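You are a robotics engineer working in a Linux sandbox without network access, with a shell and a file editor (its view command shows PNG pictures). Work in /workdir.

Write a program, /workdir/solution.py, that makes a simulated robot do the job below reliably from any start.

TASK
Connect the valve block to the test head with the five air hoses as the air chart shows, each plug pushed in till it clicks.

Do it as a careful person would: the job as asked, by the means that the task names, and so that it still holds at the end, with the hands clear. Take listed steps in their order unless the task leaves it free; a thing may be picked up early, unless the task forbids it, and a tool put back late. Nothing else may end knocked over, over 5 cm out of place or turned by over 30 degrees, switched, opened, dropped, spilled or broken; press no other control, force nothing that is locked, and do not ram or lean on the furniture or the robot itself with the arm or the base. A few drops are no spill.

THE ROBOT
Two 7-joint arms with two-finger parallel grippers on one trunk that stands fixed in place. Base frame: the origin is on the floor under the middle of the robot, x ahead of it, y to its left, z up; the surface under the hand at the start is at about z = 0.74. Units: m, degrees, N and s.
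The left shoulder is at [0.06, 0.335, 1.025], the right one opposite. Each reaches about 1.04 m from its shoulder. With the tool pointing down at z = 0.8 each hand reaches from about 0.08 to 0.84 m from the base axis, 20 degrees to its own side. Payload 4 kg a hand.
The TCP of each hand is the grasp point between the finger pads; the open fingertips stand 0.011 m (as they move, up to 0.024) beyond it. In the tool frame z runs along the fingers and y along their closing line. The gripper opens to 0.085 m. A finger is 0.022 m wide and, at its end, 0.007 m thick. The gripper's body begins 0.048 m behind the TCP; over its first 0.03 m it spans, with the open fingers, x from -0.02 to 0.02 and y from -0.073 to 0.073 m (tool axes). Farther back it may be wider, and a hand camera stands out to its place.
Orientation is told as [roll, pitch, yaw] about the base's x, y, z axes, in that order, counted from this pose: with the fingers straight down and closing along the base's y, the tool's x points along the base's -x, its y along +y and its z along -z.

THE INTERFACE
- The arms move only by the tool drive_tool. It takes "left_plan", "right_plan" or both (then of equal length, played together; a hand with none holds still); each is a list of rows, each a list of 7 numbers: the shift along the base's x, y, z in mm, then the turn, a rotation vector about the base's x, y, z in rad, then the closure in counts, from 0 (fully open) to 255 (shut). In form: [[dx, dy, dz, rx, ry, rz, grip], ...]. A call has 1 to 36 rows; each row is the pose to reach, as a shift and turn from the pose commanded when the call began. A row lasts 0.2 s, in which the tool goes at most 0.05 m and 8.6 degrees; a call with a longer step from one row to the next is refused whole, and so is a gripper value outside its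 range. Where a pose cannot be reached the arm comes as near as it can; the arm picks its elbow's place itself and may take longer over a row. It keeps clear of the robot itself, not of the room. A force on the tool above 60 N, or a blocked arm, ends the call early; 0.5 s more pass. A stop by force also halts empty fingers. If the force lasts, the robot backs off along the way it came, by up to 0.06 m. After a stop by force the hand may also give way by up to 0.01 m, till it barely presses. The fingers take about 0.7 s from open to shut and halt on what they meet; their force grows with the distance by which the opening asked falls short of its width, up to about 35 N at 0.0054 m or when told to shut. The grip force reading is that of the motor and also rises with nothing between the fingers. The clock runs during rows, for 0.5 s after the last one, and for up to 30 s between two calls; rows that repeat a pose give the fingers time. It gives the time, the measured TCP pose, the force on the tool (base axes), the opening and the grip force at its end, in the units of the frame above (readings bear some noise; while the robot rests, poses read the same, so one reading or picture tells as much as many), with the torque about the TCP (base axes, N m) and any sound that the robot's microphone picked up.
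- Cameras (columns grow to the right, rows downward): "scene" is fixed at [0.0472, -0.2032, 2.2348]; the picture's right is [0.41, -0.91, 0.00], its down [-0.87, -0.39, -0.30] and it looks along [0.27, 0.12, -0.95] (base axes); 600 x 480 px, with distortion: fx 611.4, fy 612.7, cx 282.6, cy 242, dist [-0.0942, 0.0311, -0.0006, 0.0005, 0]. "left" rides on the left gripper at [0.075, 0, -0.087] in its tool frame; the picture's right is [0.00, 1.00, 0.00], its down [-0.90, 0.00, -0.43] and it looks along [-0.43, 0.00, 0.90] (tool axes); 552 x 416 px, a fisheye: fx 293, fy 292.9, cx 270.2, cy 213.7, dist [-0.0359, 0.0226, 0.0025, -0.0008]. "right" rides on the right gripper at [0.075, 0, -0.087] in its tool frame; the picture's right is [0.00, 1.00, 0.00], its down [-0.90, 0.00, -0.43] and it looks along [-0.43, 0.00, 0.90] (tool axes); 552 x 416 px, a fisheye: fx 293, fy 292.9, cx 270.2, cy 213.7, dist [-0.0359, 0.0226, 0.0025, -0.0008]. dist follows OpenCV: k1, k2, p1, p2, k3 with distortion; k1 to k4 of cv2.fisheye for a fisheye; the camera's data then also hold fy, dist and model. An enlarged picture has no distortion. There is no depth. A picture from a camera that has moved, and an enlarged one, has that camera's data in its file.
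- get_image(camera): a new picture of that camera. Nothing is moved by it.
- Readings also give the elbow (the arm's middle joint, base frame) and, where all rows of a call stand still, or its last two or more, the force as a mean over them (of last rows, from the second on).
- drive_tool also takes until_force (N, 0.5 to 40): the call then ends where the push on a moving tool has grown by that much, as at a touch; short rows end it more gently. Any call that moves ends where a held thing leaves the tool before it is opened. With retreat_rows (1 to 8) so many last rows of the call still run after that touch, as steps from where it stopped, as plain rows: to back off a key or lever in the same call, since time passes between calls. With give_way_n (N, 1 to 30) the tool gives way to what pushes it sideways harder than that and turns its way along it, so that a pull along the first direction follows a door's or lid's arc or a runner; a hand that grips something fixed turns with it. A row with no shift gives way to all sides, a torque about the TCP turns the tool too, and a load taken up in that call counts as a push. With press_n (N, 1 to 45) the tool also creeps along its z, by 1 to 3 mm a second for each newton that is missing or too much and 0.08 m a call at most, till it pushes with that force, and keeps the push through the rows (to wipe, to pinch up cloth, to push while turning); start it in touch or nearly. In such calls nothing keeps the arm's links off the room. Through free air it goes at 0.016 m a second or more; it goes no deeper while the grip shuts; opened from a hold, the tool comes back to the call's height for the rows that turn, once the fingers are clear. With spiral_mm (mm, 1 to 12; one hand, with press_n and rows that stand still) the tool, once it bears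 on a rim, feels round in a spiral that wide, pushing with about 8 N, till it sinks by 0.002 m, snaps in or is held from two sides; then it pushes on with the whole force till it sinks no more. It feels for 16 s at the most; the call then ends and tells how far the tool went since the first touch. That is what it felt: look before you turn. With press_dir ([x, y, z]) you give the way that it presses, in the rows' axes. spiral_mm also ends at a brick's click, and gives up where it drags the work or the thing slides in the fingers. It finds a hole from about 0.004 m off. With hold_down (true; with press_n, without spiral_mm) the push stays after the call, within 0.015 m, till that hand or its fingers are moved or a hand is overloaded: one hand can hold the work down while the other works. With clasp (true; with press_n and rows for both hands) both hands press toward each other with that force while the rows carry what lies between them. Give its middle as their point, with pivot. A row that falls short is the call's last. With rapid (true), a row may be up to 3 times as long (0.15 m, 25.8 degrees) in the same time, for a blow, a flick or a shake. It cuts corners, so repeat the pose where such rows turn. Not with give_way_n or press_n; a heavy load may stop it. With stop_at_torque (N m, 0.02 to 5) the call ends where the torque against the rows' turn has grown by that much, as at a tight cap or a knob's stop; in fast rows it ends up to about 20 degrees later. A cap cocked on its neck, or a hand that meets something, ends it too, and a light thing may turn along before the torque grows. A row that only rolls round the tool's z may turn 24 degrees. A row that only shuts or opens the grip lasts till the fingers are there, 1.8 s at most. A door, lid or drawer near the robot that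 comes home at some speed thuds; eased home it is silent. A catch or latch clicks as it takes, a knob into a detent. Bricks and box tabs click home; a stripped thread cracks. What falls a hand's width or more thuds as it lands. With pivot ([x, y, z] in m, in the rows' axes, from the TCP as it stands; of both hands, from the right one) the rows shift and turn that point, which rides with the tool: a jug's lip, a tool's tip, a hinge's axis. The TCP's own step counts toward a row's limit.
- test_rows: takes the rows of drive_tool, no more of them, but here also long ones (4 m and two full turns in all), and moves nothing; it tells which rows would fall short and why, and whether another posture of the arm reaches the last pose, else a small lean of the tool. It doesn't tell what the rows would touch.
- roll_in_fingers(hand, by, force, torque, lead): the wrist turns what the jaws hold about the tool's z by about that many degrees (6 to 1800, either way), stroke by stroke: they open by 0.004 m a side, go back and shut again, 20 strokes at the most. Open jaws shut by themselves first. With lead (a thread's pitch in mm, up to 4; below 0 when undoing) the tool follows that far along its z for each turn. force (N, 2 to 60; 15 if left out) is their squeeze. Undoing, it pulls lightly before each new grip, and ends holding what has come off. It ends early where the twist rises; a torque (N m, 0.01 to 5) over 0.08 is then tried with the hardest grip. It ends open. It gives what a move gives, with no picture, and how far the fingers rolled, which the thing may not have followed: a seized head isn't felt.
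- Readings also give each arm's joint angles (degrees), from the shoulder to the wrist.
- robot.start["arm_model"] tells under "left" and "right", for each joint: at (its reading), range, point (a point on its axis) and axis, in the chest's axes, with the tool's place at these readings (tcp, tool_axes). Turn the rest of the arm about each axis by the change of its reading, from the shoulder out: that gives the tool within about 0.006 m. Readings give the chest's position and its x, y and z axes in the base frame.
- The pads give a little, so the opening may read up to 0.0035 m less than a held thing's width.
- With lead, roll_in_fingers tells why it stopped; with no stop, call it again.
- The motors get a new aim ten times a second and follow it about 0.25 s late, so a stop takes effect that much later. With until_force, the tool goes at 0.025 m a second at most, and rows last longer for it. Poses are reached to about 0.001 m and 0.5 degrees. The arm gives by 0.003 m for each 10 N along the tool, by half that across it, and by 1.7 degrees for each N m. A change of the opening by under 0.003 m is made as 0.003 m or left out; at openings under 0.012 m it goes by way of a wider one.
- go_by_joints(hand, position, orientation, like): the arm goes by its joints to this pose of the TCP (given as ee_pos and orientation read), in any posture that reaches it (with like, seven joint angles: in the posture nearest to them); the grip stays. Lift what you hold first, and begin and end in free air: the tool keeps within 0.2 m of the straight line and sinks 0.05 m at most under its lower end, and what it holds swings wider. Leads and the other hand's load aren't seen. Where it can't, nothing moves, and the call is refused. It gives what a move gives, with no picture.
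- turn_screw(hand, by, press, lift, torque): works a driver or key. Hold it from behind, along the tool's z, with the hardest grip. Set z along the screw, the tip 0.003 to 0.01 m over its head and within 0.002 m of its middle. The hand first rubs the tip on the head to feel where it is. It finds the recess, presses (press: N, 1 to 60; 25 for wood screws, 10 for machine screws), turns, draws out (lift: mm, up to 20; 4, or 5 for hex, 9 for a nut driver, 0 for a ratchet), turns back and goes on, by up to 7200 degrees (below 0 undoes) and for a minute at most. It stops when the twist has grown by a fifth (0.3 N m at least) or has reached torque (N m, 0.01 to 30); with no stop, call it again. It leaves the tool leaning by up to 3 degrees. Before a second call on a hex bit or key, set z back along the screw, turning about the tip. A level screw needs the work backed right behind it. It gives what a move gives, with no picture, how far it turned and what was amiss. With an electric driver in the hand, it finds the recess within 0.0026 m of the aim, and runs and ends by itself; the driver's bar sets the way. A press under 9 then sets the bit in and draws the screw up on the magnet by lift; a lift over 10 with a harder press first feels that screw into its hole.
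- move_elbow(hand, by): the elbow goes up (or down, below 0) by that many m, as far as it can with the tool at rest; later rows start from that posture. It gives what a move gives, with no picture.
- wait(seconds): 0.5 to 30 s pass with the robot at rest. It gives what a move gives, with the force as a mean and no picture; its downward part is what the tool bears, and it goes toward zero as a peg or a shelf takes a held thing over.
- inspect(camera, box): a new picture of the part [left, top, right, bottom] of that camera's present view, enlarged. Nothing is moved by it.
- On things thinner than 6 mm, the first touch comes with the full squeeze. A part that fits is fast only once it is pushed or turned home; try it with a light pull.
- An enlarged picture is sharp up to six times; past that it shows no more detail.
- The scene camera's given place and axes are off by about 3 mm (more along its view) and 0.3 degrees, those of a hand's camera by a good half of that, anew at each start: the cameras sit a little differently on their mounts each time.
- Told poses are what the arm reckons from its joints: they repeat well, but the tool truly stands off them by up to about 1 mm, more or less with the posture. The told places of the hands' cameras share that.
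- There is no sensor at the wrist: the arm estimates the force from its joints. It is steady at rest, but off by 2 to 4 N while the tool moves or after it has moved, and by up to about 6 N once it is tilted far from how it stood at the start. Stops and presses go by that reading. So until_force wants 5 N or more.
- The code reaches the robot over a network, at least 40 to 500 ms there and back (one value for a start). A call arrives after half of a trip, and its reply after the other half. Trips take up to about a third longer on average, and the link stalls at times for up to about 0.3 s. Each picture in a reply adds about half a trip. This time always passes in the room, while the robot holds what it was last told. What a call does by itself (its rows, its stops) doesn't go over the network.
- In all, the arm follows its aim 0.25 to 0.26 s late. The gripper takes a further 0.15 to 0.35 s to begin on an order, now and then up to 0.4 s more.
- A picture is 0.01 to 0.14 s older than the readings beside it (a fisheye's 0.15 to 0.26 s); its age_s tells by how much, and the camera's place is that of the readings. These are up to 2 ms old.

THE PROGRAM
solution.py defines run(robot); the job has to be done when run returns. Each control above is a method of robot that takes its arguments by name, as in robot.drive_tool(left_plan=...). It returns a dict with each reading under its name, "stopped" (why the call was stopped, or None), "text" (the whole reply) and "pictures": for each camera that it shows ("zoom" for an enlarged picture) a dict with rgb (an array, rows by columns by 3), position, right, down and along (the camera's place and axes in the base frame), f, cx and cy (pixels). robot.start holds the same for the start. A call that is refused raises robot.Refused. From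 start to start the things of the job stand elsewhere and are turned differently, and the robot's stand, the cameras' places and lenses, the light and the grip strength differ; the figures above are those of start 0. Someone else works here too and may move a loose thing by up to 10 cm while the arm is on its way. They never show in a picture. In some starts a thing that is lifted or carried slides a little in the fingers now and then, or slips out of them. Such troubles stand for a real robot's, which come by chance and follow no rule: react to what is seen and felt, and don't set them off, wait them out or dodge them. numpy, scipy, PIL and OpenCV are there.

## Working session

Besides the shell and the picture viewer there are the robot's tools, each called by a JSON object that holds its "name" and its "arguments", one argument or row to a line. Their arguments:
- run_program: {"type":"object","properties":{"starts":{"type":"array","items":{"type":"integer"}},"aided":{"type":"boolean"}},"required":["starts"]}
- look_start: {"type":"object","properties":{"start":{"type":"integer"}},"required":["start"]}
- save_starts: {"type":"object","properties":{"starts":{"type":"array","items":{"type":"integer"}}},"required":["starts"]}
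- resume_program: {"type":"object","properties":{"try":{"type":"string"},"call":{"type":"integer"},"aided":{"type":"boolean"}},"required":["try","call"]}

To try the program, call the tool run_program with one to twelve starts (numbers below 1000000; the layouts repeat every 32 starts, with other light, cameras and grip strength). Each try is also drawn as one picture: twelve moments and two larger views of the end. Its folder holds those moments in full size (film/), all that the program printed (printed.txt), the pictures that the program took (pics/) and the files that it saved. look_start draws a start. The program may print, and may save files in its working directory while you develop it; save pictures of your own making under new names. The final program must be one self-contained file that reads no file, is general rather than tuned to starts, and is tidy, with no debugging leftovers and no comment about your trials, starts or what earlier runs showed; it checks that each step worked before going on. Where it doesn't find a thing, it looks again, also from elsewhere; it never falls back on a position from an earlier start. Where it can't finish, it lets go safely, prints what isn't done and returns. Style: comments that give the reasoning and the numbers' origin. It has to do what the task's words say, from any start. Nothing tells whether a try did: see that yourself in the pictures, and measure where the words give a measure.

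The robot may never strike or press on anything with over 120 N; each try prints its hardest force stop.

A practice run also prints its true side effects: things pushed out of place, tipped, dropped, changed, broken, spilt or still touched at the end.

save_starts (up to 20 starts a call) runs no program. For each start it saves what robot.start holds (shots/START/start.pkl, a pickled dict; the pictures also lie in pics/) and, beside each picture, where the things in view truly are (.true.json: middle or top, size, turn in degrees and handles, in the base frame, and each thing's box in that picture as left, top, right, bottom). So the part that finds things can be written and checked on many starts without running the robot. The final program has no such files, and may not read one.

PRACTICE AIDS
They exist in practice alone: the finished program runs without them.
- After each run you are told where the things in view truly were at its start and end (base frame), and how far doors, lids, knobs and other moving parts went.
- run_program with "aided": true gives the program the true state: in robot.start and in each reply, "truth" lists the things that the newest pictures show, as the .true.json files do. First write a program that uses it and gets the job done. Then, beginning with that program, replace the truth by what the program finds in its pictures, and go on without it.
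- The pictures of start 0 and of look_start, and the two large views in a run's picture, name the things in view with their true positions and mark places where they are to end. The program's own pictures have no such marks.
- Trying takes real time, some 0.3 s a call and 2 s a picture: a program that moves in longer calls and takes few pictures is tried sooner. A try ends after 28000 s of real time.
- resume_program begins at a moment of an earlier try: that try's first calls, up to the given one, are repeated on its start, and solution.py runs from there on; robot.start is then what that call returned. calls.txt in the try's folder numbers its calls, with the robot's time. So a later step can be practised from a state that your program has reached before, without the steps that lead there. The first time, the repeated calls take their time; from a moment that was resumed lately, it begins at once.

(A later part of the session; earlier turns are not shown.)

View /workdir/view/m.png

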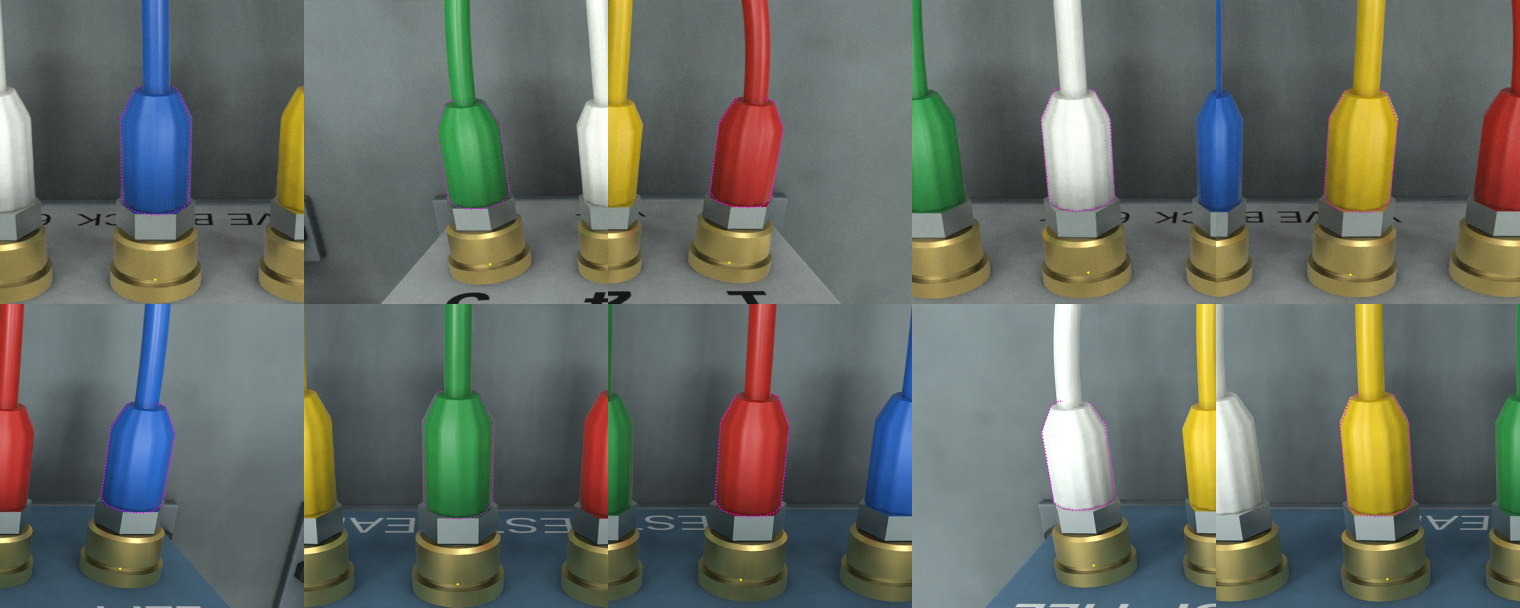

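```bash
cd /workdir && ls && cat build.sh && wc -l src/*.py && cat src/10_core.py src/50_arms.py
```

```text
base_exp.py
build.sh
dev
exp1.py
exp2.py
geo.py
mont.py
pics
runs
shots
solution.py
src
src_v1
start0
t1.py
t10.py
t11.py
t12.py
t2.py
t3.py
t4.py
t5.py
t6.py
t7.py
t8.py
t9.py
view
#!/bin/sh
cd /workdir; cat src/*.py dev/rec.py > solution.py; python3 -c "exec(open('solution.py').read())"
  141 src/10_core.py
   81 src/20_ports.py
   99 src/25_chart.py
  230 src/30_map.py
  102 src/35_plug.py
  239 src/40_plan.py
  165 src/50_arms.py
  455 src/60_job.py
 1512 total
from collections import Counter, defaultdict, namedtuple

import cv2
import numpy as np
from scipy import ndimage, optimize, sparse
from scipy.sparse import csgraph
from scipy.spatial.transform import Rotation

HANDS = ("left", "right")
SIDE = {"left": 1.0, "right": -1.0}
UP = np.array([0.0, 0.0, 1.0])

# ---- The robot (m), from its description unless said otherwise ----
BENCH_Z = 0.74                                  # first guess; the ports' height refines it
TOOL_DOWN = np.diag([-1.0, 1.0, -1.0])          # tool axes at orientation [0, 0, 0]
MOUNT = np.array([0.075, 0.0, -0.087])          # hand camera in the tool frame
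FINGERTIP = 0.0237                              # beyond the TCP when nearly shut
OPEN, SHUT = 0, 255
SHOULDER = np.array([0.06, 0.335, 1.025])       # the left one
WRIST = 0.31                                    # behind the TCP
NEAREST = 0.242                                 # the folded elbow keeps the wrist 0.234 from the shoulder
# The grey side strip of an open finger pad, measured in the hand cameras' pictures:
# its plane (tool x), the y of its middle, its width and the z of its rear end.
STRIP_X, STRIP_Y, STRIP_WIDTH, STRIP_REAR = 0.011, 0.04683, 0.0052, -0.026

# ---- The parts (m), measured in close pictures ----
PORT_PITCH = 0.036
PORT_HEIGHT = 0.052                             # bore above the bench
COUPLER_LENGTH, COUPLER_RADIUS = 0.018, 0.011
# Along a plug from its tip: steel nipple, steel hex, coloured sleeve, its taper.
NIPPLE_END, HEX_END, SLEEVE_END, PLUG_END = 0.0128, 0.020, 0.040, 0.0464
SLEEVE_RADIUS, TAPER_RADIUS, HOSE_RADIUS = 0.0078, 0.0047, 0.003
HOSE_LENGTH = 0.527                             # between the plugs
# The pads (22 mm wide) grip the sleeve alone: on the hex's corners a plug swivels and jams.
GRIP_AT = 0.0335
# Hue of each hose (degrees) once the bench's own colour is divided out; white has none.
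HUES = {"red": 0.0, "yellow": 44.0, "green": 123.0, "blue": 219.0}
COLOURS = (*HUES, "white")
# Boxes round each fixture: inward from, inward to, half width, height (from the middle port).
VALVE_BLOCK = [(COUPLER_LENGTH, 0.074, 0.098, 0.108), (COUPLER_LENGTH - 0.004, 0.06, 0.116, 0.008)]
TEST_HEAD = [(COUPLER_LENGTH, 0.042, 0.098, 0.095), (COUPLER_LENGTH - 0.004, 0.05, 0.116, 0.008),
             (0.05, 0.235, 0.128, 0.02), (0.055, 0.235, 0.118, 0.1), (0.06, 0.235, 0.06, 0.225)]


def unit(v):
    return v / (np.linalg.norm(v, axis=-1, keepdims=True) + 1e-12)


def heading(yaw, pitch=0.0):
    """Unit vector at this yaw and this rise above the level (rad)."""
    return np.array([np.cos(yaw) * np.cos(pitch), np.sin(yaw) * np.cos(pitch), np.sin(pitch)])


def ramp(value, low, high):
    return np.clip((value - low) / (high - low), 0.0, 1.0)


def peak_at(values, places):
    """Place of the highest value, refined by a parabola through its neighbours."""
    i = int(np.argmax(values[1:-1])) + 1
    a, b, c = values[i - 1:i + 2]
    return places[i] + np.clip(0.5 * (a - c) / (a - 2 * b + c - 1e-12), -1, 1) * (places[1] - places[0])


def counts(opening):
    """Gripper value for an opening: 85 mm over 255 counts, linear within 0.3 mm."""
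    return int(round(255 * (1 - opening / 0.085)))


# ======================================================================== cameras

class View:
    """A hand camera's picture with its geometry and the pose of the tool that took it."""

    # Camera axes (right, down, along) in the tool frame: it leans by 25.48 degrees.
    LEAN = np.radians(25.48)
    IN_TOOL = np.array([[0, 1, 0], [-np.cos(LEAN), 0, -np.sin(LEAN)], [-np.sin(LEAN), 0, np.cos(LEAN)]])

    def __init__(self, picture, offset=np.zeros(3), mount=MOUNT, balance=np.ones(3)):
        self.rgb = np.asarray(picture["rgb"], np.float32)
        self.balance = balance                          # the grey bench's tint in this camera
        u, _, vt = np.linalg.svd(np.array([picture[k] for k in ("right", "down", "along")], float))
        self.axes = u @ vt
        self.tool_axes = self.axes.T @ self.IN_TOOL
        self.tcp = np.asarray(picture["position"], float) - self.tool_axes @ MOUNT - offset
        self.position = self.tcp + self.tool_axes @ mount
        self.focal = np.array([picture["f"], picture.get("fy", picture["f"])])
        self.centre = np.array([picture["cx"], picture["cy"]])
        self.fisheye = np.asarray(picture["dist"]) if picture.get("model") == "fisheye" else None

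    def _bend(self, angle):
        return np.polyval(np.r_[self.fisheye[::-1], 1.0], angle * angle)

    def project(self, points):
        c = (np.asarray(points) - self.position) @ self.axes.T
        if self.fisheye is None:
            return c[..., :2] / np.maximum(c[..., 2:], 1e-6) * self.focal + self.centre
        radius = np.hypot(c[..., 0], c[..., 1]) + 1e-12
        angle = np.arctan2(radius, c[..., 2])
        return c[..., :2] * (angle * self._bend(angle) / radius)[..., None] * self.focal + self.centre

    def rays(self, pixels):
        """Unit rays (base frame) through pixels of an enlarged picture."""
        flat = (np.asarray(pixels, float) - self.centre) / self.focal
        return unit(np.concatenate([flat, np.ones_like(flat[..., :1])], -1)) @ self.axes

    def sample(self, points, image=None):
        """The picture (or an image derived from it) at a 2-d array of points; 0 outside."""
        pixels = self.project(points).astype(np.float32)
        return cv2.remap(self.rgb if image is None else image, pixels[..., 0], pixels[..., 1], cv2.INTER_LINEAR)

    def from_tool(self, points):
        return np.asarray(points) @ self.tool_axes.T + self.tcp

    def to_tool(self, points):
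        return (np.asarray(points) - self.tcp) @ self.tool_axes


def measure_mount(view):
    """The camera's true place in the tool frame, from a picture of the open fingers.

    The picture is laid on the plane of the pads' grey side strips. A camera that sits
    nearer to that plane than told shows them further apart; the other two errors shift them.
    """
    ys, zs = np.arange(0.036, 0.058, 0.0001), np.arange(-0.036, -0.004, 0.0001)
    width = int(round(STRIP_WIDTH / 0.0001))
    middles, rears = [], []
    for side in (-1, 1):
        z, y = np.meshgrid(zs, side * ys, indexing="ij")
        grey = view.sample(view.from_tool(np.stack([np.full_like(y, STRIP_X), y, z], -1))).mean(2)
        slope = ndimage.gaussian_filter1d(grey[zs > -0.019].mean(0), 3, order=1)
        rise, fall = slope[:-width], -slope[width:]
        middle = peak_at(np.minimum(rise, fall) + 0.5 * (rise + fall), ys) + STRIP_WIDTH / 2
        along = ndimage.gaussian_filter1d(grey[:, abs(ys - middle) < 0.0017].mean(1), 4, order=1)
        middles.append(side * middle)
        rears.append(peak_at(along[zs < -0.018], zs))
    scale = (middles[1] - middles[0]) / (2 * STRIP_Y)
    mount = np.array([STRIP_X + (MOUNT[0] - STRIP_X) / scale, -np.mean(middles) / scale,
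                      STRIP_REAR - (np.mean(rears) - MOUNT[2]) / scale])
    plausible = abs(rears[0] - rears[1]) < 0.002 and np.linalg.norm(mount - MOUNT) < 0.009
    return mount if plausible else None


# ======================================================================== motion

class Pose:
    """A tool pose: TCP, yaw (rad, not wrapped), then pitch and roll in the yawed frame."""

    def __init__(self, position, yaw=0.0, pitch=0.0, roll=0.0):
        self.position = np.array(position, float)
        self.angles = np.array([yaw, pitch, roll], float)

    @property
    def rotation(self):
        return Rotation.from_euler("ZYX", self.angles)

    @property
    def axes(self):
        return self.rotation.as_matrix() @ TOOL_DOWN

    def moved(self, shift):
        return Pose(self.position + shift, *self.angles)

    def at_height(self, z):
        return self.moved((z - self.position[2]) * UP)

    def backed(self, distance):
        """Drawn back along the fingers."""
        return self.moved(self.rotation.apply(distance * UP))

    def turned(self, angles, pivot):
        """With these changes of yaw, pitch and roll, turned about that point."""
        turn = Pose(pivot, *(self.angles + angles))
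        return turn.moved((turn.rotation * self.rotation.inv()).apply(self.position - pivot))

    def toward(self, other, share):
        return Pose(self.position + share * (other.position - self.position),
                    *(self.angles + share * (other.angles - self.angles)))


class Setback(Exception):
    """A step didn't work out; the hands are freed and the bench is surveyed anew."""


class Arms:
    """Moves the hands by absolute poses and keeps the latest readings."""

    MAX_ROWS = 36

    def __init__(self, robot):
        self.robot = robot
        self.reading = robot.start
        self.grip = {hand: OPEN for hand in HANDS}
        self.clicks = 0
        self.offset, self.mount, self.balance = {}, {}, {}
        for hand in HANDS:
            picture = robot.start["pictures"][hand]
            # Camera places and TCP readings differ by a small fixed shift; work in the TCP's frame.
            self.offset[hand] = View(picture).tcp - self.pose(hand).position
            self.mount[hand], self.balance[hand] = MOUNT, np.ones(3)

    def pose(self, hand):
        rotation = Rotation.from_euler("xyz", self.reading[hand + "_orientation"], degrees=True)
        yaw, pitch, roll = rotation.as_euler("ZYX")
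        return Pose(self.reading[hand + "_ee_pos"], self.wrist_yaw(hand, yaw), pitch, roll)

    @staticmethod
    def wrist_yaw(hand, yaw):
        """The yaw as this wrist gets there: it turns 300 degrees outward, but only 30 inward."""
        return SIDE[hand] * ((SIDE[hand] * yaw + np.pi / 4) % (2 * np.pi) - np.pi / 4)

    def width(self, hand):
        return self.reading[hand + "_width"]

    def ask(self, control, **arguments):
        try:
            reply = getattr(self.robot, control)(**arguments)
        except self.robot.Refused as refusal:
            raise Setback(f"{control} was refused: {refusal}") from refusal
        self.clicks += str(reply.get("heard")).count("snap")
        return reply

    def call(self, control, **arguments):
        self.reading = self.ask(control, **arguments)
        return self.reading

    def rows(self, hand, poses):
        """drive_tool rows for these poses, counted from where the tool is now."""
        now = self.pose(hand)
        return [[*map(float, 1000 * (p.position - now.position)),
                 *map(float, (p.rotation * now.rotation.inv()).as_rotvec()), self.grip[hand]] for p in poses]

    def move(self, paths, step=0.04, **options):
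        """Takes each hand through its waypoints (as many for each); raises if it doesn't get there."""
        tracks = {hand: [self.pose(hand)] for hand in paths}
        for leg in zip(*paths.values()):
            starts = [tracks[hand][-1] for hand in paths]
            count = 1 + int(max(max(np.linalg.norm(b.position - a.position) / step,
                                    np.linalg.norm(b.angles - a.angles) / np.radians(7.5))
                                for a, b in zip(starts, leg)))
            for hand, a, b in zip(paths, starts, leg):
                tracks[hand] += [a.toward(b, k / count) for k in range(1, count + 1)]
        # The last pose is repeated so that readings and pictures show the arm at rest.
        tracks = {hand: track[1:] + track[-1:] for hand, track in tracks.items()}
        total = len(next(iter(tracks.values())))
        self.keep_apart([tracks.get(hand, [self.pose(hand)] * total) for hand in HANDS])
        # A row's turn is a rotation vector, so a call must stay well under half a turn.
        first = 0
        while first < total:
            last = first + 1
            while last < min(total, first + self.MAX_ROWS) and all(
                    abs(track[last].angles[0] - track[first].angles[0]) < 2.5 for track in tracks.values()):
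                last += 1
            plans = {hand + "_plan": self.rows(hand, track[first:last]) for hand, track in tracks.items()}
            if self.call("drive_tool", **plans, **options)["stopped"]:
                raise Setback(self.reading["stopped"])
            first = last
        for hand, track in tracks.items():
            now, goal = self.pose(hand), track[-1]
            if (np.linalg.norm(now.position - goal.position) > 0.008
                    or (now.rotation * goal.rotation.inv()).magnitude() > np.radians(4)):
                raise Setback(f"the {hand} hand fell short of {goal.position.round(3)}")

    def keep_apart(self, tracks):
        """The robot doesn't keep its two grippers off each other, so refuse what brings them together."""
        def gap(poses):
            left, right = (p.position + p.rotation.apply(GRIPPER - FINGERTIP * UP) for p in poses)
            return np.linalg.norm(left[:, None] - right, axis=-1).min()

        allowed = min(0.04, gap([self.pose(hand) for hand in HANDS]) - 0.002)
        if any(gap(poses) < allowed for poses in zip(*tracks)):
            raise Setback("the hands would meet")

    def relax(self, hand):
        """Gives way until the hand no longer presses, so that it stands where it is told to."""
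        for _ in range(4):
            force = np.array(self.reading[hand + "_force"])
            if np.linalg.norm(force) < 6:               # readings are off by up to 4 N
                break
            # Pressing level, the arm stands off its aim by about half a millimetre per newton.
            self.call("drive_tool", **{hand + "_plan": [[*(0.5 * force).tolist(), 0, 0, 0, self.grip[hand]]] * 2})

    def set_grip(self, values):
        self.grip.update(values)
        self.call("drive_tool", **{hand + "_plan": [[0, 0, 0, 0, 0, 0, value]] * 2 for hand, value in values.items()})

    def view(self, hand, picture):
        return View(picture, self.offset[hand], self.mount[hand], self.balance[hand])

    def look(self, hand):
        return self.view(hand, self.ask("get_image", camera=hand)["pictures"][hand])

    def enlarge(self, hand, middle, half):
        """An enlarged picture round that pixel, 'half' pixels to each side if the frame allows."""
        height, width = self.robot.start["pictures"][hand]["rgb"].shape[:2]
        half = np.minimum(half, [width / 2, height / 2])
        middle = np.clip(middle, half, [width, height] - half)
        box = [int(v) for v in (*(middle - half), *(middle + half))]
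        return self.view(hand, self.ask("inspect", camera=hand, box=box)["pictures"]["zoom"])

    def look_at(self, hand, point, half):
        pose = self.pose(hand)
        right, down, along = View.IN_TOOL @ pose.axes.T
        expected = dict(self.robot.start["pictures"][hand], right=right, down=down, along=along,
                        position=pose.position + pose.axes @ MOUNT + self.offset[hand])
        return self.enlarge(hand, self.view(hand, expected).project(point), half)
```

```bash
cd /workdir && cat src/60_job.py dev/rec.py
```

```text
# ======================================================================== the job

class Job:
    # A posture from which each wrist has its full outward turn, with the elbows up and out.
    POSTURE = {"left": [5, 20, -32, 80, 10, 82, 143], "right": [-35, 26, -68, 85, 24, 85, 147]}
    TRAVEL = 0.15               # TCP above the bench: the fingertips clear the valves by 18 mm
    CARRY = 0.125
    MAX_ROUNDS = 60

    def __init__(self, robot):
        self.arms = Arms(robot)
        self.rows, self.middle, self.chart = None, None, None
        self.floor = {hand: BENCH_Z for hand in HANDS}  # as each arm reckons it
        self.seated = set()                             # (hand, port) of the plugs that have clicked
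        self.checked = False                            # whether all ten were then seen to be home
        self.carried = {}                               # hand: the poses it went through with a plug
        self.setbacks, self.cleared, self.pressed = Counter(), Counter(), Counter()
        self.tried = defaultdict(list)

    # ---- finding the fixtures and reading the chart ----

    def unwind(self):
        """Brings an arm that has wound itself up back into the known posture, well above the work."""
        arms = self.arms
        wound = [hand for hand in HANDS
                 if np.abs(np.subtract(arms.reading[hand + "_joint angles"], self.POSTURE[hand])).max() > 70]
        homes = {hand: Pose([0.42, SIDE[hand] * 0.24 - 0.06, 1.14]) for hand in HANDS}
        for hand in wound:
            note("unwind", hand, arms.reading[hand + "_joint angles"])
            arms.move({side: [home] for side, home in homes.items()})
            arms.call("go_by_joints", hand=hand, position=homes[hand].position.tolist(),
                      orientation=[0, 0, 0], like=self.POSTURE[hand])
        return bool(wound)

    def calibrate(self):
        """Measures where each hand's camera truly sits, and its colour cast."""
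        arms = self.arms
        for hand in HANDS:
            view = arms.view(hand, arms.robot.start["pictures"][hand])
            mount = measure_mount(view)
            if mount is None:
                mount = measure_mount(arms.look(hand))
            arms.mount[hand] = MOUNT if mount is None else mount
            tint = np.median(view.rgb[60:200, 150:400], (0, 1))     # mostly bench, above the fingers
            arms.balance[hand] = tint / tint.mean()

    def find_fixtures(self):
        """Rough places of the two rows of ports; each hand serves the one on its side."""
        found = []
        for x, spread, pitch in ((0.44, 0.17, -15), (0.5, 0.25, -20), (0.36, 0.12, -25), (0.56, 0.33, -10)):
            self.arms.move({hand: [Pose([x, SIDE[hand] * spread - 0.06, 1.1], 0, np.radians(pitch))] for hand in HANDS})
            found += [f for hand in HANDS for f in find_rows(self.arms.look(hand)) if f[0] > 0.15]
            rows = [row for _, row in sorted(found, key=lambda f: -f[0])]
            others = [row for row in rows if abs(row.middle[1] - rows[0].middle[1]) > 5 * PORT_PITCH]
            if others:
                return dict(zip(HANDS, sorted([rows[0], others[0]], key=lambda row: -row.middle[1])))
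        raise Setback("the valve block and the test head were not both found")

    def measure_ports(self, rough):
        """Each hand measures its row from close by, so that its arm's own errors cancel.

        Returns the lettering at the ports. The tool leans back to keep the fingers out of the way.
        """
        arms = self.arms
        views, rows = {hand: [] for hand in HANDS}, {}
        for back, aside, up, pitch in ((0.05, 0, 0.098, -35), (0.03, 0, 0.083, -10), (0.07, 0.02, 0.09, -30),
                                       (0.04, -0.02, 0.1, -20)):
            arms.move({hand: [Pose(row.middle - back * row.inward + aside * row.leftward + up * UP, row.yaw,
                                   np.radians(pitch))] for hand, row in rough.items()})
            for hand, row in rough.items():
                if rows.get(hand) is None:
                    views[hand].append(arms.look_at(hand, row.middle + 0.009 * row.inward + 0.012 * UP, (140, 60)))
                    rows[hand] = fit_row(row, views[hand])
            if None not in rows.values():
                break
        else:
            raise Setback("the ports could not be measured")
        for hand, row in rows.items():
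            face = views[hand][0].sample((row.ports[:4] + row.ports[1:])[None] / 2 + COUPLER_LENGTH * row.inward)
            row.boxes = TEST_HEAD if np.median(face[..., 2] / face[..., 0]) > 1.35 else VALVE_BLOCK    # the head is blue
        self.rows = rows
        self.middle = np.mean([row.middle for row in rows.values()], 0)
        self.floor = {hand: row.middle[2] - PORT_HEIGHT for hand, row in rows.items()}
        return {hand: port_labels(rows[hand], views[hand][0]) for hand in HANDS}

    def find_chart(self, labels):
        """Looks for the chart behind the fixtures, from several places if need be."""
        arms = self.arms
        self.go_to_survey()
        for hand, aside, up in (("left", 0.26, 0.36), ("left", 0.16, 0.42), ("left", 0.38, 0.36),
                                ("right", -0.2, 0.38), ("left", 0.26, 0.46), ("right", -0.36, 0.38)):
            place = [self.middle[0] - 0.07, self.middle[1] + aside, self.floor[hand] + up]
            arms.move({hand: [Pose(place, 0, np.radians(-40))]})
            bars = find_bars(arms.look(hand))
            if bars is not None:
                low, high = np.vstack(bars).min(0), np.vstack(bars).max(0)
                # The labels stand out by half a bar's length on each side.
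                self.chart = read_chart(arms.enlarge(hand, (low + high) / 2, 1.1 * (high - low).max()), labels)
                if self.chart:
                    return
        raise Setback("the air chart could not be read")

    # ---- surveying ----

    def height(self, hand, above):
        return self.floor[hand] + above

    def rise(self, hands=HANDS):
        """Takes these hands straight up to where they can travel."""
        poses = {hand: self.arms.pose(hand) for hand in hands}
        low = {hand: [pose.at_height(self.height(hand, self.TRAVEL))] for hand, pose in poses.items()
               if pose.position[2] < self.height(hand, self.TRAVEL - 0.005)}
        if low:
            self.arms.move(low)

    def go_to_survey(self, shift=(0.0, 0.0)):
        """From here the two cameras see the bench from its front edge to the ports."""
        self.rise()
        self.arms.grip = {hand: OPEN for hand in HANDS}
        paths = {hand: [Pose([self.middle[0] - 0.15 + shift[0], self.middle[1] + SIDE[hand] * (0.23 + shift[1]),
                              self.height(hand, 0.3)])] for hand in HANDS}
        self.arms.move(paths)
        if self.unwind():
            self.arms.move(paths)

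    def survey(self):
        """The present Layout; where a plug doesn't show, more pictures are taken from elsewhere."""
        views = []
        connected = [colour for colour in COLOURS if colour not in dict(self.missing())]
        for shift in ((0.0, 0.0), (0.07, -0.12), (-0.05, 0.14)):
            self.go_to_survey(shift)
            views += [self.arms.look(hand) for hand in HANDS]
            bench = BenchMap(views, self.rows, self.middle[2] - PORT_HEIGHT, self.seated, connected)
            layout = Layout(bench, self.rows, self.chart, self.seated)
            if not layout.unseen and all(hose.plugs[end] for colour, hose in layout.hoses.items()
                                         for end in layout.ends[colour].values()):
                break
        return layout

    # ---- gripping ----

    def grip_pose(self, hand, point, yaw, opening):
        """The pose that grips what lies at this point, with the fingertips just off the bench."""
        foot = point * [1, 1, 0] + self.height(hand, 0.0) * UP
        lean = least_lean(hand, foot, yaw) or 0.0
        # A hose is so thin that the fingertips must all but touch the bench.
        gap = max(0.0015 if opening == GRIP_OPENING else 0.0002, (opening / 2 + FINGER_THICKNESS) * abs(lean))
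        axis = Pose(foot + SLEEVE_RADIUS * UP, self.arms.wrist_yaw(hand, yaw), 0.0, lean)
        return axis.backed(FINGERTIP + gap - SLEEVE_RADIUS)

    def approach(self, poses):
        """Takes the working hands to these poses from above, and an idle one out of their way."""
        paths = {}
        for hand in HANDS:
            idle = Pose([self.middle[0] - 0.17, self.middle[1] + SIDE[hand] * 0.45, self.height(hand, 0.3)])
            goal = poses.get(hand, idle)
            paths[hand] = [goal.at_height(max(goal.position[2], self.height(hand, self.TRAVEL + 0.05))), goal]
        self.arms.move(paths)

    def look_at_plugs(self, colour, plugs):
        """Measures each plug from where the hand will come, so that its height doesn't matter."""
        poses = {}
        for hand, plug in plugs.items():
            pose = self.grip_pose(hand, plug.point, plug.yaw, GRIP_OPENING).backed(0.125).moved(MOUNT[0] * plug.axis)
            while fixture_gap(self.rows, self.seated, placed(GRIPPER, pose.position - FINGERTIP * UP, plug.yaw)).min() < 0.012:
                pose = pose.backed(0.02)
            poses[hand] = pose
        self.approach(poses)
        found = {}
        for hand, plug in plugs.items():
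            guess = Plug([*plug.point[:2], self.height(hand, SLEEVE_RADIUS)], plug.yaw)
            found[hand] = fit_lying_plug([self.arms.look_at(hand, guess.at(0.027), 60)], colour, guess)
            if found[hand].score < 0.6:
                raise Setback(f"the {colour} plug no longer lies where it was seen")
        return found

    def take(self, poses, opening):
        """Lowers the hands into these poses and shuts them. Returns the poses they grip in."""
        arms, on_plug = self.arms, opening == GRIP_OPENING
        arms.grip.update({hand: counts(opening) for hand in poses})
        paths = {}
        for hand, pose in poses.items():
            above = pose.backed(self.height(hand, self.TRAVEL) - pose.position[2])
            paths[hand] = [above.at_height(max(arms.pose(hand).position[2], above.position[2])), above, pose.backed(0.025)]
        arms.move(paths, step=0.025)
        for hand, pose in poses.items():
            try:
                arms.move({hand: [pose]}, step=0.005, until_force=10)
            except Setback:
                # A finger that stands on a neighbouring hose still reaches below a plug's middle.
                if arms.pose(hand).position[2] - pose.position[2] > (0.0045 if on_plug else 0.002):
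                    raise
        arms.set_grip({hand: SHUT for hand in poses})
        low, high = (0.0135, 0.0172) if on_plug else (0.0015, 0.008)
        for hand in poses:
            if not low < arms.width(hand) < high:
                raise Setback(f"the {hand} fingers shut on {1000 * arms.width(hand):.1f} mm")
        return {hand: arms.pose(hand) for hand in poses}

    def let_go(self, hands):
        """Opens just enough to clear a sleeve and not the neighbours, and rises."""
        self.arms.set_grip({hand: counts(GRIP_OPENING) for hand in hands})
        for hand in hands:
            self.carried.pop(hand, None)
        self.rise(hands)

    def carry(self, paths):
        """Moves what is held, gently enough to stop before a caught hose unlatches a plug (11 N)."""
        try:
            self.arms.move(paths, step=0.02, until_force=8)
        except Setback:
            for hand, path in paths.items():
                now = self.arms.pose(hand).position
                self.carried[hand] += path[:int(np.argmin([np.linalg.norm(p.position - now) for p in path]))]
            raise
        for hand, path in paths.items():
            self.carried[hand] += path

    def free_hands(self):
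        """After a setback: lays down what is held, back along the way it came, and rises."""
        held = {hand: path[::-1] for hand, path in self.carried.items() if self.arms.width(hand) > 0.0015}
        try:
            if len(held) < 2:
                self.let_go([hand for hand in HANDS if hand not in held])
            if held:
                legs = max(len(path) for path in held.values())
                self.arms.move({hand: path[:1] * (legs - len(path)) + path for hand, path in held.items()},
                               step=0.02, until_force=12)
        finally:
            if held:
                self.let_go(list(held))

    # ---- moving a plug aside, and connecting a hose ----

    def shift(self, colour, plan):
        """Moves a plug to a place where it can be gripped cleanly."""
        hand = plan.hand
        self.tried[colour].append(plan.point)
        pose = self.grip_pose(hand, plan.point, plan.yaw, plan.opening)
        self.approach({hand: pose.backed(0.125)})
        start = self.take({hand: pose}, plan.opening)[hand]
        goal = Pose(start.position + plan.move, *(start.angles + [plan.turn, 0, 0]))
        # It is laid down from a hose's thickness up, in case another one lies there.
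        self.carried[hand] = [start.moved(0.004 * UP)]
        self.carry({hand: [start.moved(0.02 * UP), goal.moved(0.02 * UP)]})
        del self.carried[hand]
        self.arms.move({hand: [goal.moved(0.005 * UP)]}, until_force=8)
        self.let_go([hand])

    def connect(self, colour, plugs):
        """Picks up the hose's loose plugs, one in each hand, and plugs them in."""
        plugs = self.look_at_plugs(colour, plugs)
        starts = self.take({hand: self.grip_pose(hand, plug.point, plug.yaw, GRIP_OPENING)
                            for hand, plug in plugs.items()}, GRIP_OPENING)
        ports = {hand: self.port(colour, hand) for hand in HANDS}
        paths, holds = {}, {}
        for hand, start in starts.items():
            row = self.rows[hand]
            holds[hand] = Plug([0, 0, self.height(hand, SLEEVE_RADIUS) - start.position[2]], 0.0)
            ready = Pose(ports[hand] - 0.075 * row.inward, row.yaw).at_height(self.height(hand, self.CARRY))
            if hand == "right":                         # it waits its turn clear of the left hand
                ready.position[1] = min(ready.position[1], ports["left"][1] - 0.185)
            # Lift with slack and draw the hose out from under seated plugs while it is still low.
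            # Then turn the plug ahead of bringing it in, so that the hose bows out in one clean loop.
            lifted = start.moved(0.03 * UP - 0.01 * heading(start.angles[0]))
            drawn = Pose(lifted.toward(ready, 0.1).position, *lifted.toward(ready, 0.2).angles)
            bent = Pose(lifted.toward(ready, 0.3).position, *lifted.toward(ready, 0.55).angles)
            bent = bent.at_height(ready.position[2])
            for pose in (drawn, bent):
                pose.position[0] = min(pose.position[0], ready.position[0] - 0.02)
            self.carried[hand] = [start.moved(0.004 * UP)]
            paths[hand] = [lifted, drawn, bent, ready]
        self.carry(paths)
        for hand in starts:
            self.insert(colour, hand, holds[hand])
            self.let_go([hand])
            for path in self.carried.values():
                # Should the second plug have to be laid down again, it is now on a tether.
                for pose in path:
                    pose.position[1] = np.clip(pose.position[1], *(ports[hand][1] + np.array([-0.42, 0.42])))
                self.arms.move({hand: [self.arms.pose(hand).moved([-0.02, 0.08 * SIDE[hand], 0.03])]})

    def port(self, colour, hand):
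        return self.rows[hand].ports[self.chart[colour][hand]]

    def insert(self, colour, hand, hold):
        """Pushes the held plug home. 'hold' is its place from the TCP with the tool upright at yaw 0."""
        arms, row, port = self.arms, self.rows[hand], self.port(colour, hand)
        # A plug latches at about 20 N and begins to slide in the fingers at about 30.
        for force in (25, 28, 30):
            # The push will tip the tool forward by 1.7 degrees; the hose's weight tips the plug back.
            stand_off = Pose(port - 0.015 * row.inward, row.yaw, np.radians(-0.7))
            stand_off = stand_off.moved(-stand_off.rotation.apply(hold.at(0.0)))
            arms.move({hand: [stand_off.at_height(max(arms.pose(hand).position[2], stand_off.position[2])), stand_off]},
                      step=0.025)
            hold = self.measure_hold(colour, hand, hold)
            if self.push_home(colour, hand, hold, force):
                return
            arms.move({hand: [arms.pose(hand).moved(-0.02 * row.inward)]}, step=0.01)
        raise Setback(f"the {colour} plug didn't click in")

    def push_home(self, colour, hand, hold, force):
        """Feels for the bore and pushes until the latch clicks; tells whether it did."""
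        arms, row, port = self.arms, self.rows[hand], self.port(colour, hand)
        clicks = arms.clicks

        def tip():
            pose = arms.pose(hand)
            return pose.position + pose.rotation.apply(hold.at(0.0))

        def press(turn, shares, **options):
            rows = [[0, 0, 0, *np.radians(share * turn).tolist(), SHUT] for share in shares]
            arms.call("drive_tool", **{hand + "_plan": rows}, press_n=force, press_dir=row.inward.tolist(),
                      pivot=(tip() - 0.004 * row.inward - arms.pose(hand).position).tolist(), **options)
            note("press", colour, hand, 1000 * row.local(tip() - port + row.middle), np.degrees(arms.pose(hand).angles), arms.clicks - clicks, str(arms.reading["stopped"])[-60:-50], true_hold(colour, arms.pose(hand)))

        press(np.zeros(3), [0, 0, 0], spiral_mm=6)
        # A nipple that is cocked by over 2 degrees jams half way in; rocking it under the push frees it.
        for pitch, yaw in ((-3, 0), (-3, 0), (6, 0), (3, 0), (-4, 3), (0, -6)):
            if arms.clicks > clicks or (tip() - port) @ row.inward < 0.003 or arms.width(hand) < 0.012:
                break
            press(pitch * row.leftward + yaw * UP, [0, 0, 0, 1 / 3, 2 / 3, 1, 1, 1])
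        arms.relax(hand)
        if arms.clicks > clicks:
            self.seated.add((hand, self.chart[colour][hand]))
            self.carried.pop(hand, None)
        return arms.clicks > clicks

    def measure_hold(self, colour, hand, hold):
        pose = self.arms.pose(hand)
        if self.arms.width(hand) < 0.012:
            raise Setback(f"the {colour} plug slipped out of the {hand} hand")
        guess = Plug(pose.position + pose.rotation.apply(hold.point), pose.angles[0], hold.pitch - pose.angles[1])
        self.arms.look_at(hand, guess.at(0.025), 75)
        note("hold", colour, hand, hold.point * 1000, true_hold(colour, pose))
        return hold

    # ---- checking ----

    def check_seats(self):
        """Looks at all ten plugs, since a tug on a hose can unlatch one without a sound.

        One that stands out is pushed home again; one that has gone counts as loose.
        """
        arms = self.arms
        unsure, found = [(colour, hand) for colour in COLOURS for hand in HANDS], {}
        for back, aside in ((0.01, 0.0), (0.03, 0.04), (0.03, -0.04)):
            arms.grip = {hand: OPEN for hand in HANDS}
            self.approach({hand: Pose(row.middle - back * row.inward + aside * row.leftward, row.yaw)
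                           .at_height(self.height(hand, self.TRAVEL)) for hand, row in self.rows.items()})
            for colour, hand in list(unsure):
                row = self.rows[hand]
                home = Plug(self.port(colour, hand) - (GRIP_AT - NIPPLE_END) * row.inward, row.yaw)
                plug = fit_seated_plug(arms.look_at(hand, home.at(0.03), 50), colour, home)
                note("seat", colour, hand, 1000 * (plug.point - home.point), plug.score)
                if plug.score > 0.5:
                    unsure.remove((colour, hand))
                    found[colour, hand] = plug, (plug.point - home.point) @ row.inward
            if not unsure:
                break
        # The plugs of a row share most of their error; one by one they scatter by 0.5 mm.
        proud = []
        for (colour, hand), (plug, depth) in found.items():
            usual = np.median([other for (_, side), (_, other) in found.items() if side == hand])
            if depth < max(usual - 0.0014, -0.002) - 0.0005 * self.pressed[colour, hand]:
                proud.append((colour, hand, plug))
        self.seated -= {(hand, self.chart[colour][hand]) for colour, hand in unsure}
        self.checked = not unsure and not proud
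        for colour, hand, plug in proud:
            self.pressed[colour, hand] += 1
            hold = Plug([0, 0, -0.0175], 0.0)
            pose = Pose(plug.point - hold.point, self.rows[hand].yaw)
            self.approach({hand: pose.at_height(self.height(hand, self.TRAVEL))})
            self.take({hand: pose}, GRIP_OPENING)
            self.push_home(colour, hand, hold, 28)
            self.let_go([hand])

    # ---- the whole ----

    def missing(self):
        return [(colour, hand) for colour, ports in self.chart.items() for hand in HANDS
                if (hand, ports[hand]) not in self.seated]

    def work_round(self):
        """Surveys the bench, then connects a hose or first moves a plug out of harm's way."""
        layout = self.survey()
        if not layout.hoses:
            raise Setback(f"no {layout.unseen[0]} hose is to be seen")
        colour = layout.next_hose(self.setbacks)
        ends = layout.ends[colour]
        blocked = [hand for hand in ends if not layout.can_take(colour, hand)]
        note("round", colour, "blocked", blocked, "buries", layout.buried_by(colour), layout=layout)
        if not blocked:
            for other, hand in layout.buried_by(colour):
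                self.cleared[other, hand] += 1
                plan = layout.plan_shift(other, hand, self.tried[other]) if self.cleared[other, hand] <= 2 else None
                note("clear", other, plan)
                if plan and plan.cost < 0.7:
                    return self.shift(other, plan)
            self.setbacks[colour] += 1
            return self.connect(colour, {hand: layout.hoses[colour].plugs[end] for hand, end in ends.items()})
        self.setbacks[colour] += 0.5
        # A plug that nothing can get at is drawn out by moving the other end.
        for hands in (blocked, [hand for hand in ends if hand not in blocked]):
            plans = [plan for hand in hands for plan in [layout.plan_shift(colour, hand, self.tried[colour])] if plan]
            if plans:
                note("shift", min(plans, key=lambda plan: plan.cost))
                return self.shift(colour, min(plans, key=lambda plan: plan.cost))
        self.setbacks[colour] += 4
        raise Setback(f"the {colour} hose can't be gripped anywhere")

    def do(self):
        """Works in rounds; each begins with free hands and a fresh look."""
        tidy = True
        for _ in range(self.MAX_ROUNDS):
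            try:
                if not tidy:
                    self.free_hands()
                    tidy = True
                if not self.chart:
                    self.rise()
                    self.unwind()
                    self.calibrate()
                    self.find_chart(self.measure_ports(self.find_fixtures()))
                elif self.missing():
                    self.work_round()
                elif not self.checked:
                    self.check_seats()
                else:
                    break
            except Setback as trouble:
                print("Trying again:", trouble)
                tidy = False
        try:
            if not tidy:
                self.free_hands()
            if self.rows:
                self.go_to_survey()
        except Setback as trouble:
            print("The hands could not be drawn clear:", trouble)


def run(robot):
    job = Job(robot)
    job.do()
    if job.checked:
        print("All five hoses are connected as the chart shows.")
    elif not job.chart:
        print("Not done: the ports and the chart could not be made out; no hose is connected.")
    elif job.missing():
        print("Not done:", ", ".join(f"the {colour} hose's {hand} plug" for colour, hand in job.missing()))
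    else:
        print("Not done: all plugs clicked, but not all were then seen to be home.")


# ---------------- development only ----------------
import pickle as _pk, time as _time, traceback as _tb
class Recorder:
    def __init__(s, robot):
        s._r = robot; s.start = robot.start; s.Refused = robot.Refused; s.tag = ''
        s._f = open('log.pkl', 'wb'); s._put('start', {}, robot.start); s.n = 0
    def _put(s, name, kw, rep):
        rep = dict(rep)
        if rep.get('pictures'):
            rep['pictures'] = {k: {**p, 'rgb': cv2.imencode('.png', np.ascontiguousarray(p['rgb']))[1]} for k, p in rep['pictures'].items()}
        _pk.dump((name, kw, rep, s.tag), s._f); s._f.flush()
    def __getattr__(s, name):
        f = getattr(s._r, name)
        def g(**kw):
            try:
                rep = f(**kw)
            except s.Refused as e:
                s._put(name, kw, {'refused': str(e)}); raise
            s.n += 1; s._put(name, kw, rep); s.last = rep
            return rep
        return g
_run = run
def run(robot):
    np.set_printoptions(precision=4, suppress=True, linewidth=200)
    t = _time.process_time()
    _run(Recorder(robot))
    print('cpu', round(_time.process_time() - t, 1))
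_ROBOT=[None]
_Rec=Recorder
class Recorder(_Rec):
    def __init__(s,robot): _Rec.__init__(s,robot); _ROBOT[0]=s
Job.MAX_ROUNDS=26
def note(*a, layout=None):
    r=_ROBOT[0]
    txt=' '.join(np.array2string(x,precision=1) if isinstance(x,np.ndarray) else '%.4g'%x if isinstance(x,float) else '%s c%.2f at %s yaw %.0f by %s turn %.0f o%.0f'%(x.hand,x.cost,x.point[:2].round(3),np.degrees(x.yaw),x.move[:2].round(3),np.degrees(x.turn),1000*x.opening) if isinstance(x,Shift) else str(x) for x in a)
    with open('notes.txt','a') as f: f.write(f'[{r.n}] {txt}\n')
    if layout is not None:
        M=layout.bench; PAL={'red':(0,0,255),'yellow':(0,220,255),'green':(0,200,0),'blue':(255,120,0),'white':(255,255,255)}
        im=np.zeros(M.seen.shape+(3,),np.float32); im[M.seen]=70; im[M.clutter]=(90,0,90)
        for c in COLOURS: im=im*(1-M.maps[c][...,None])+M.maps[c][...,None]*np.array(PAL[c])
        im=im.astype(np.uint8); im[M.hanging&(im.max(-1)<100)]=(110,110,30)
        for h in layout.hoses.values():
            im[M.cell(h.curve)]=0
            for p in h.plugs:
                if p: u,v=M.cell(p.at(0.046)),M.cell(p.at(-0.01)); cv2.line(im,(int(u[1]),int(u[0])),(int(v[1]),int(v[0])),(255,0,255),1)
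        im=im[::-1,::-1].copy(); cv2.putText(im,f'{r.n} {txt}',(5,20),0,0.6,(255,255,0),1); cv2.imwrite('map_%03d.png'%r.n,im)
_print=print
def print(*a):
    if _ROBOT[0] is not None: note('PRINT',*a)
    _print(*a)

def true_hold(colour,pose):
    P=[t for t in _ROBOT[0].last.get('truth',[]) if t['name']==colour+' hose plug']
    P=sorted(P,key=lambda t:np.linalg.norm(np.array(t['centre'])-pose.position))[:1]
    return ' '.join('%s tilt %.0f yaw %s'%(np.round(1000*pose.rotation.inv().apply(np.array(t['centre'])-pose.position),1),t.get('tilt',0)-90+np.degrees(pose.angles[1]),t['yaw']) for t in P)
```

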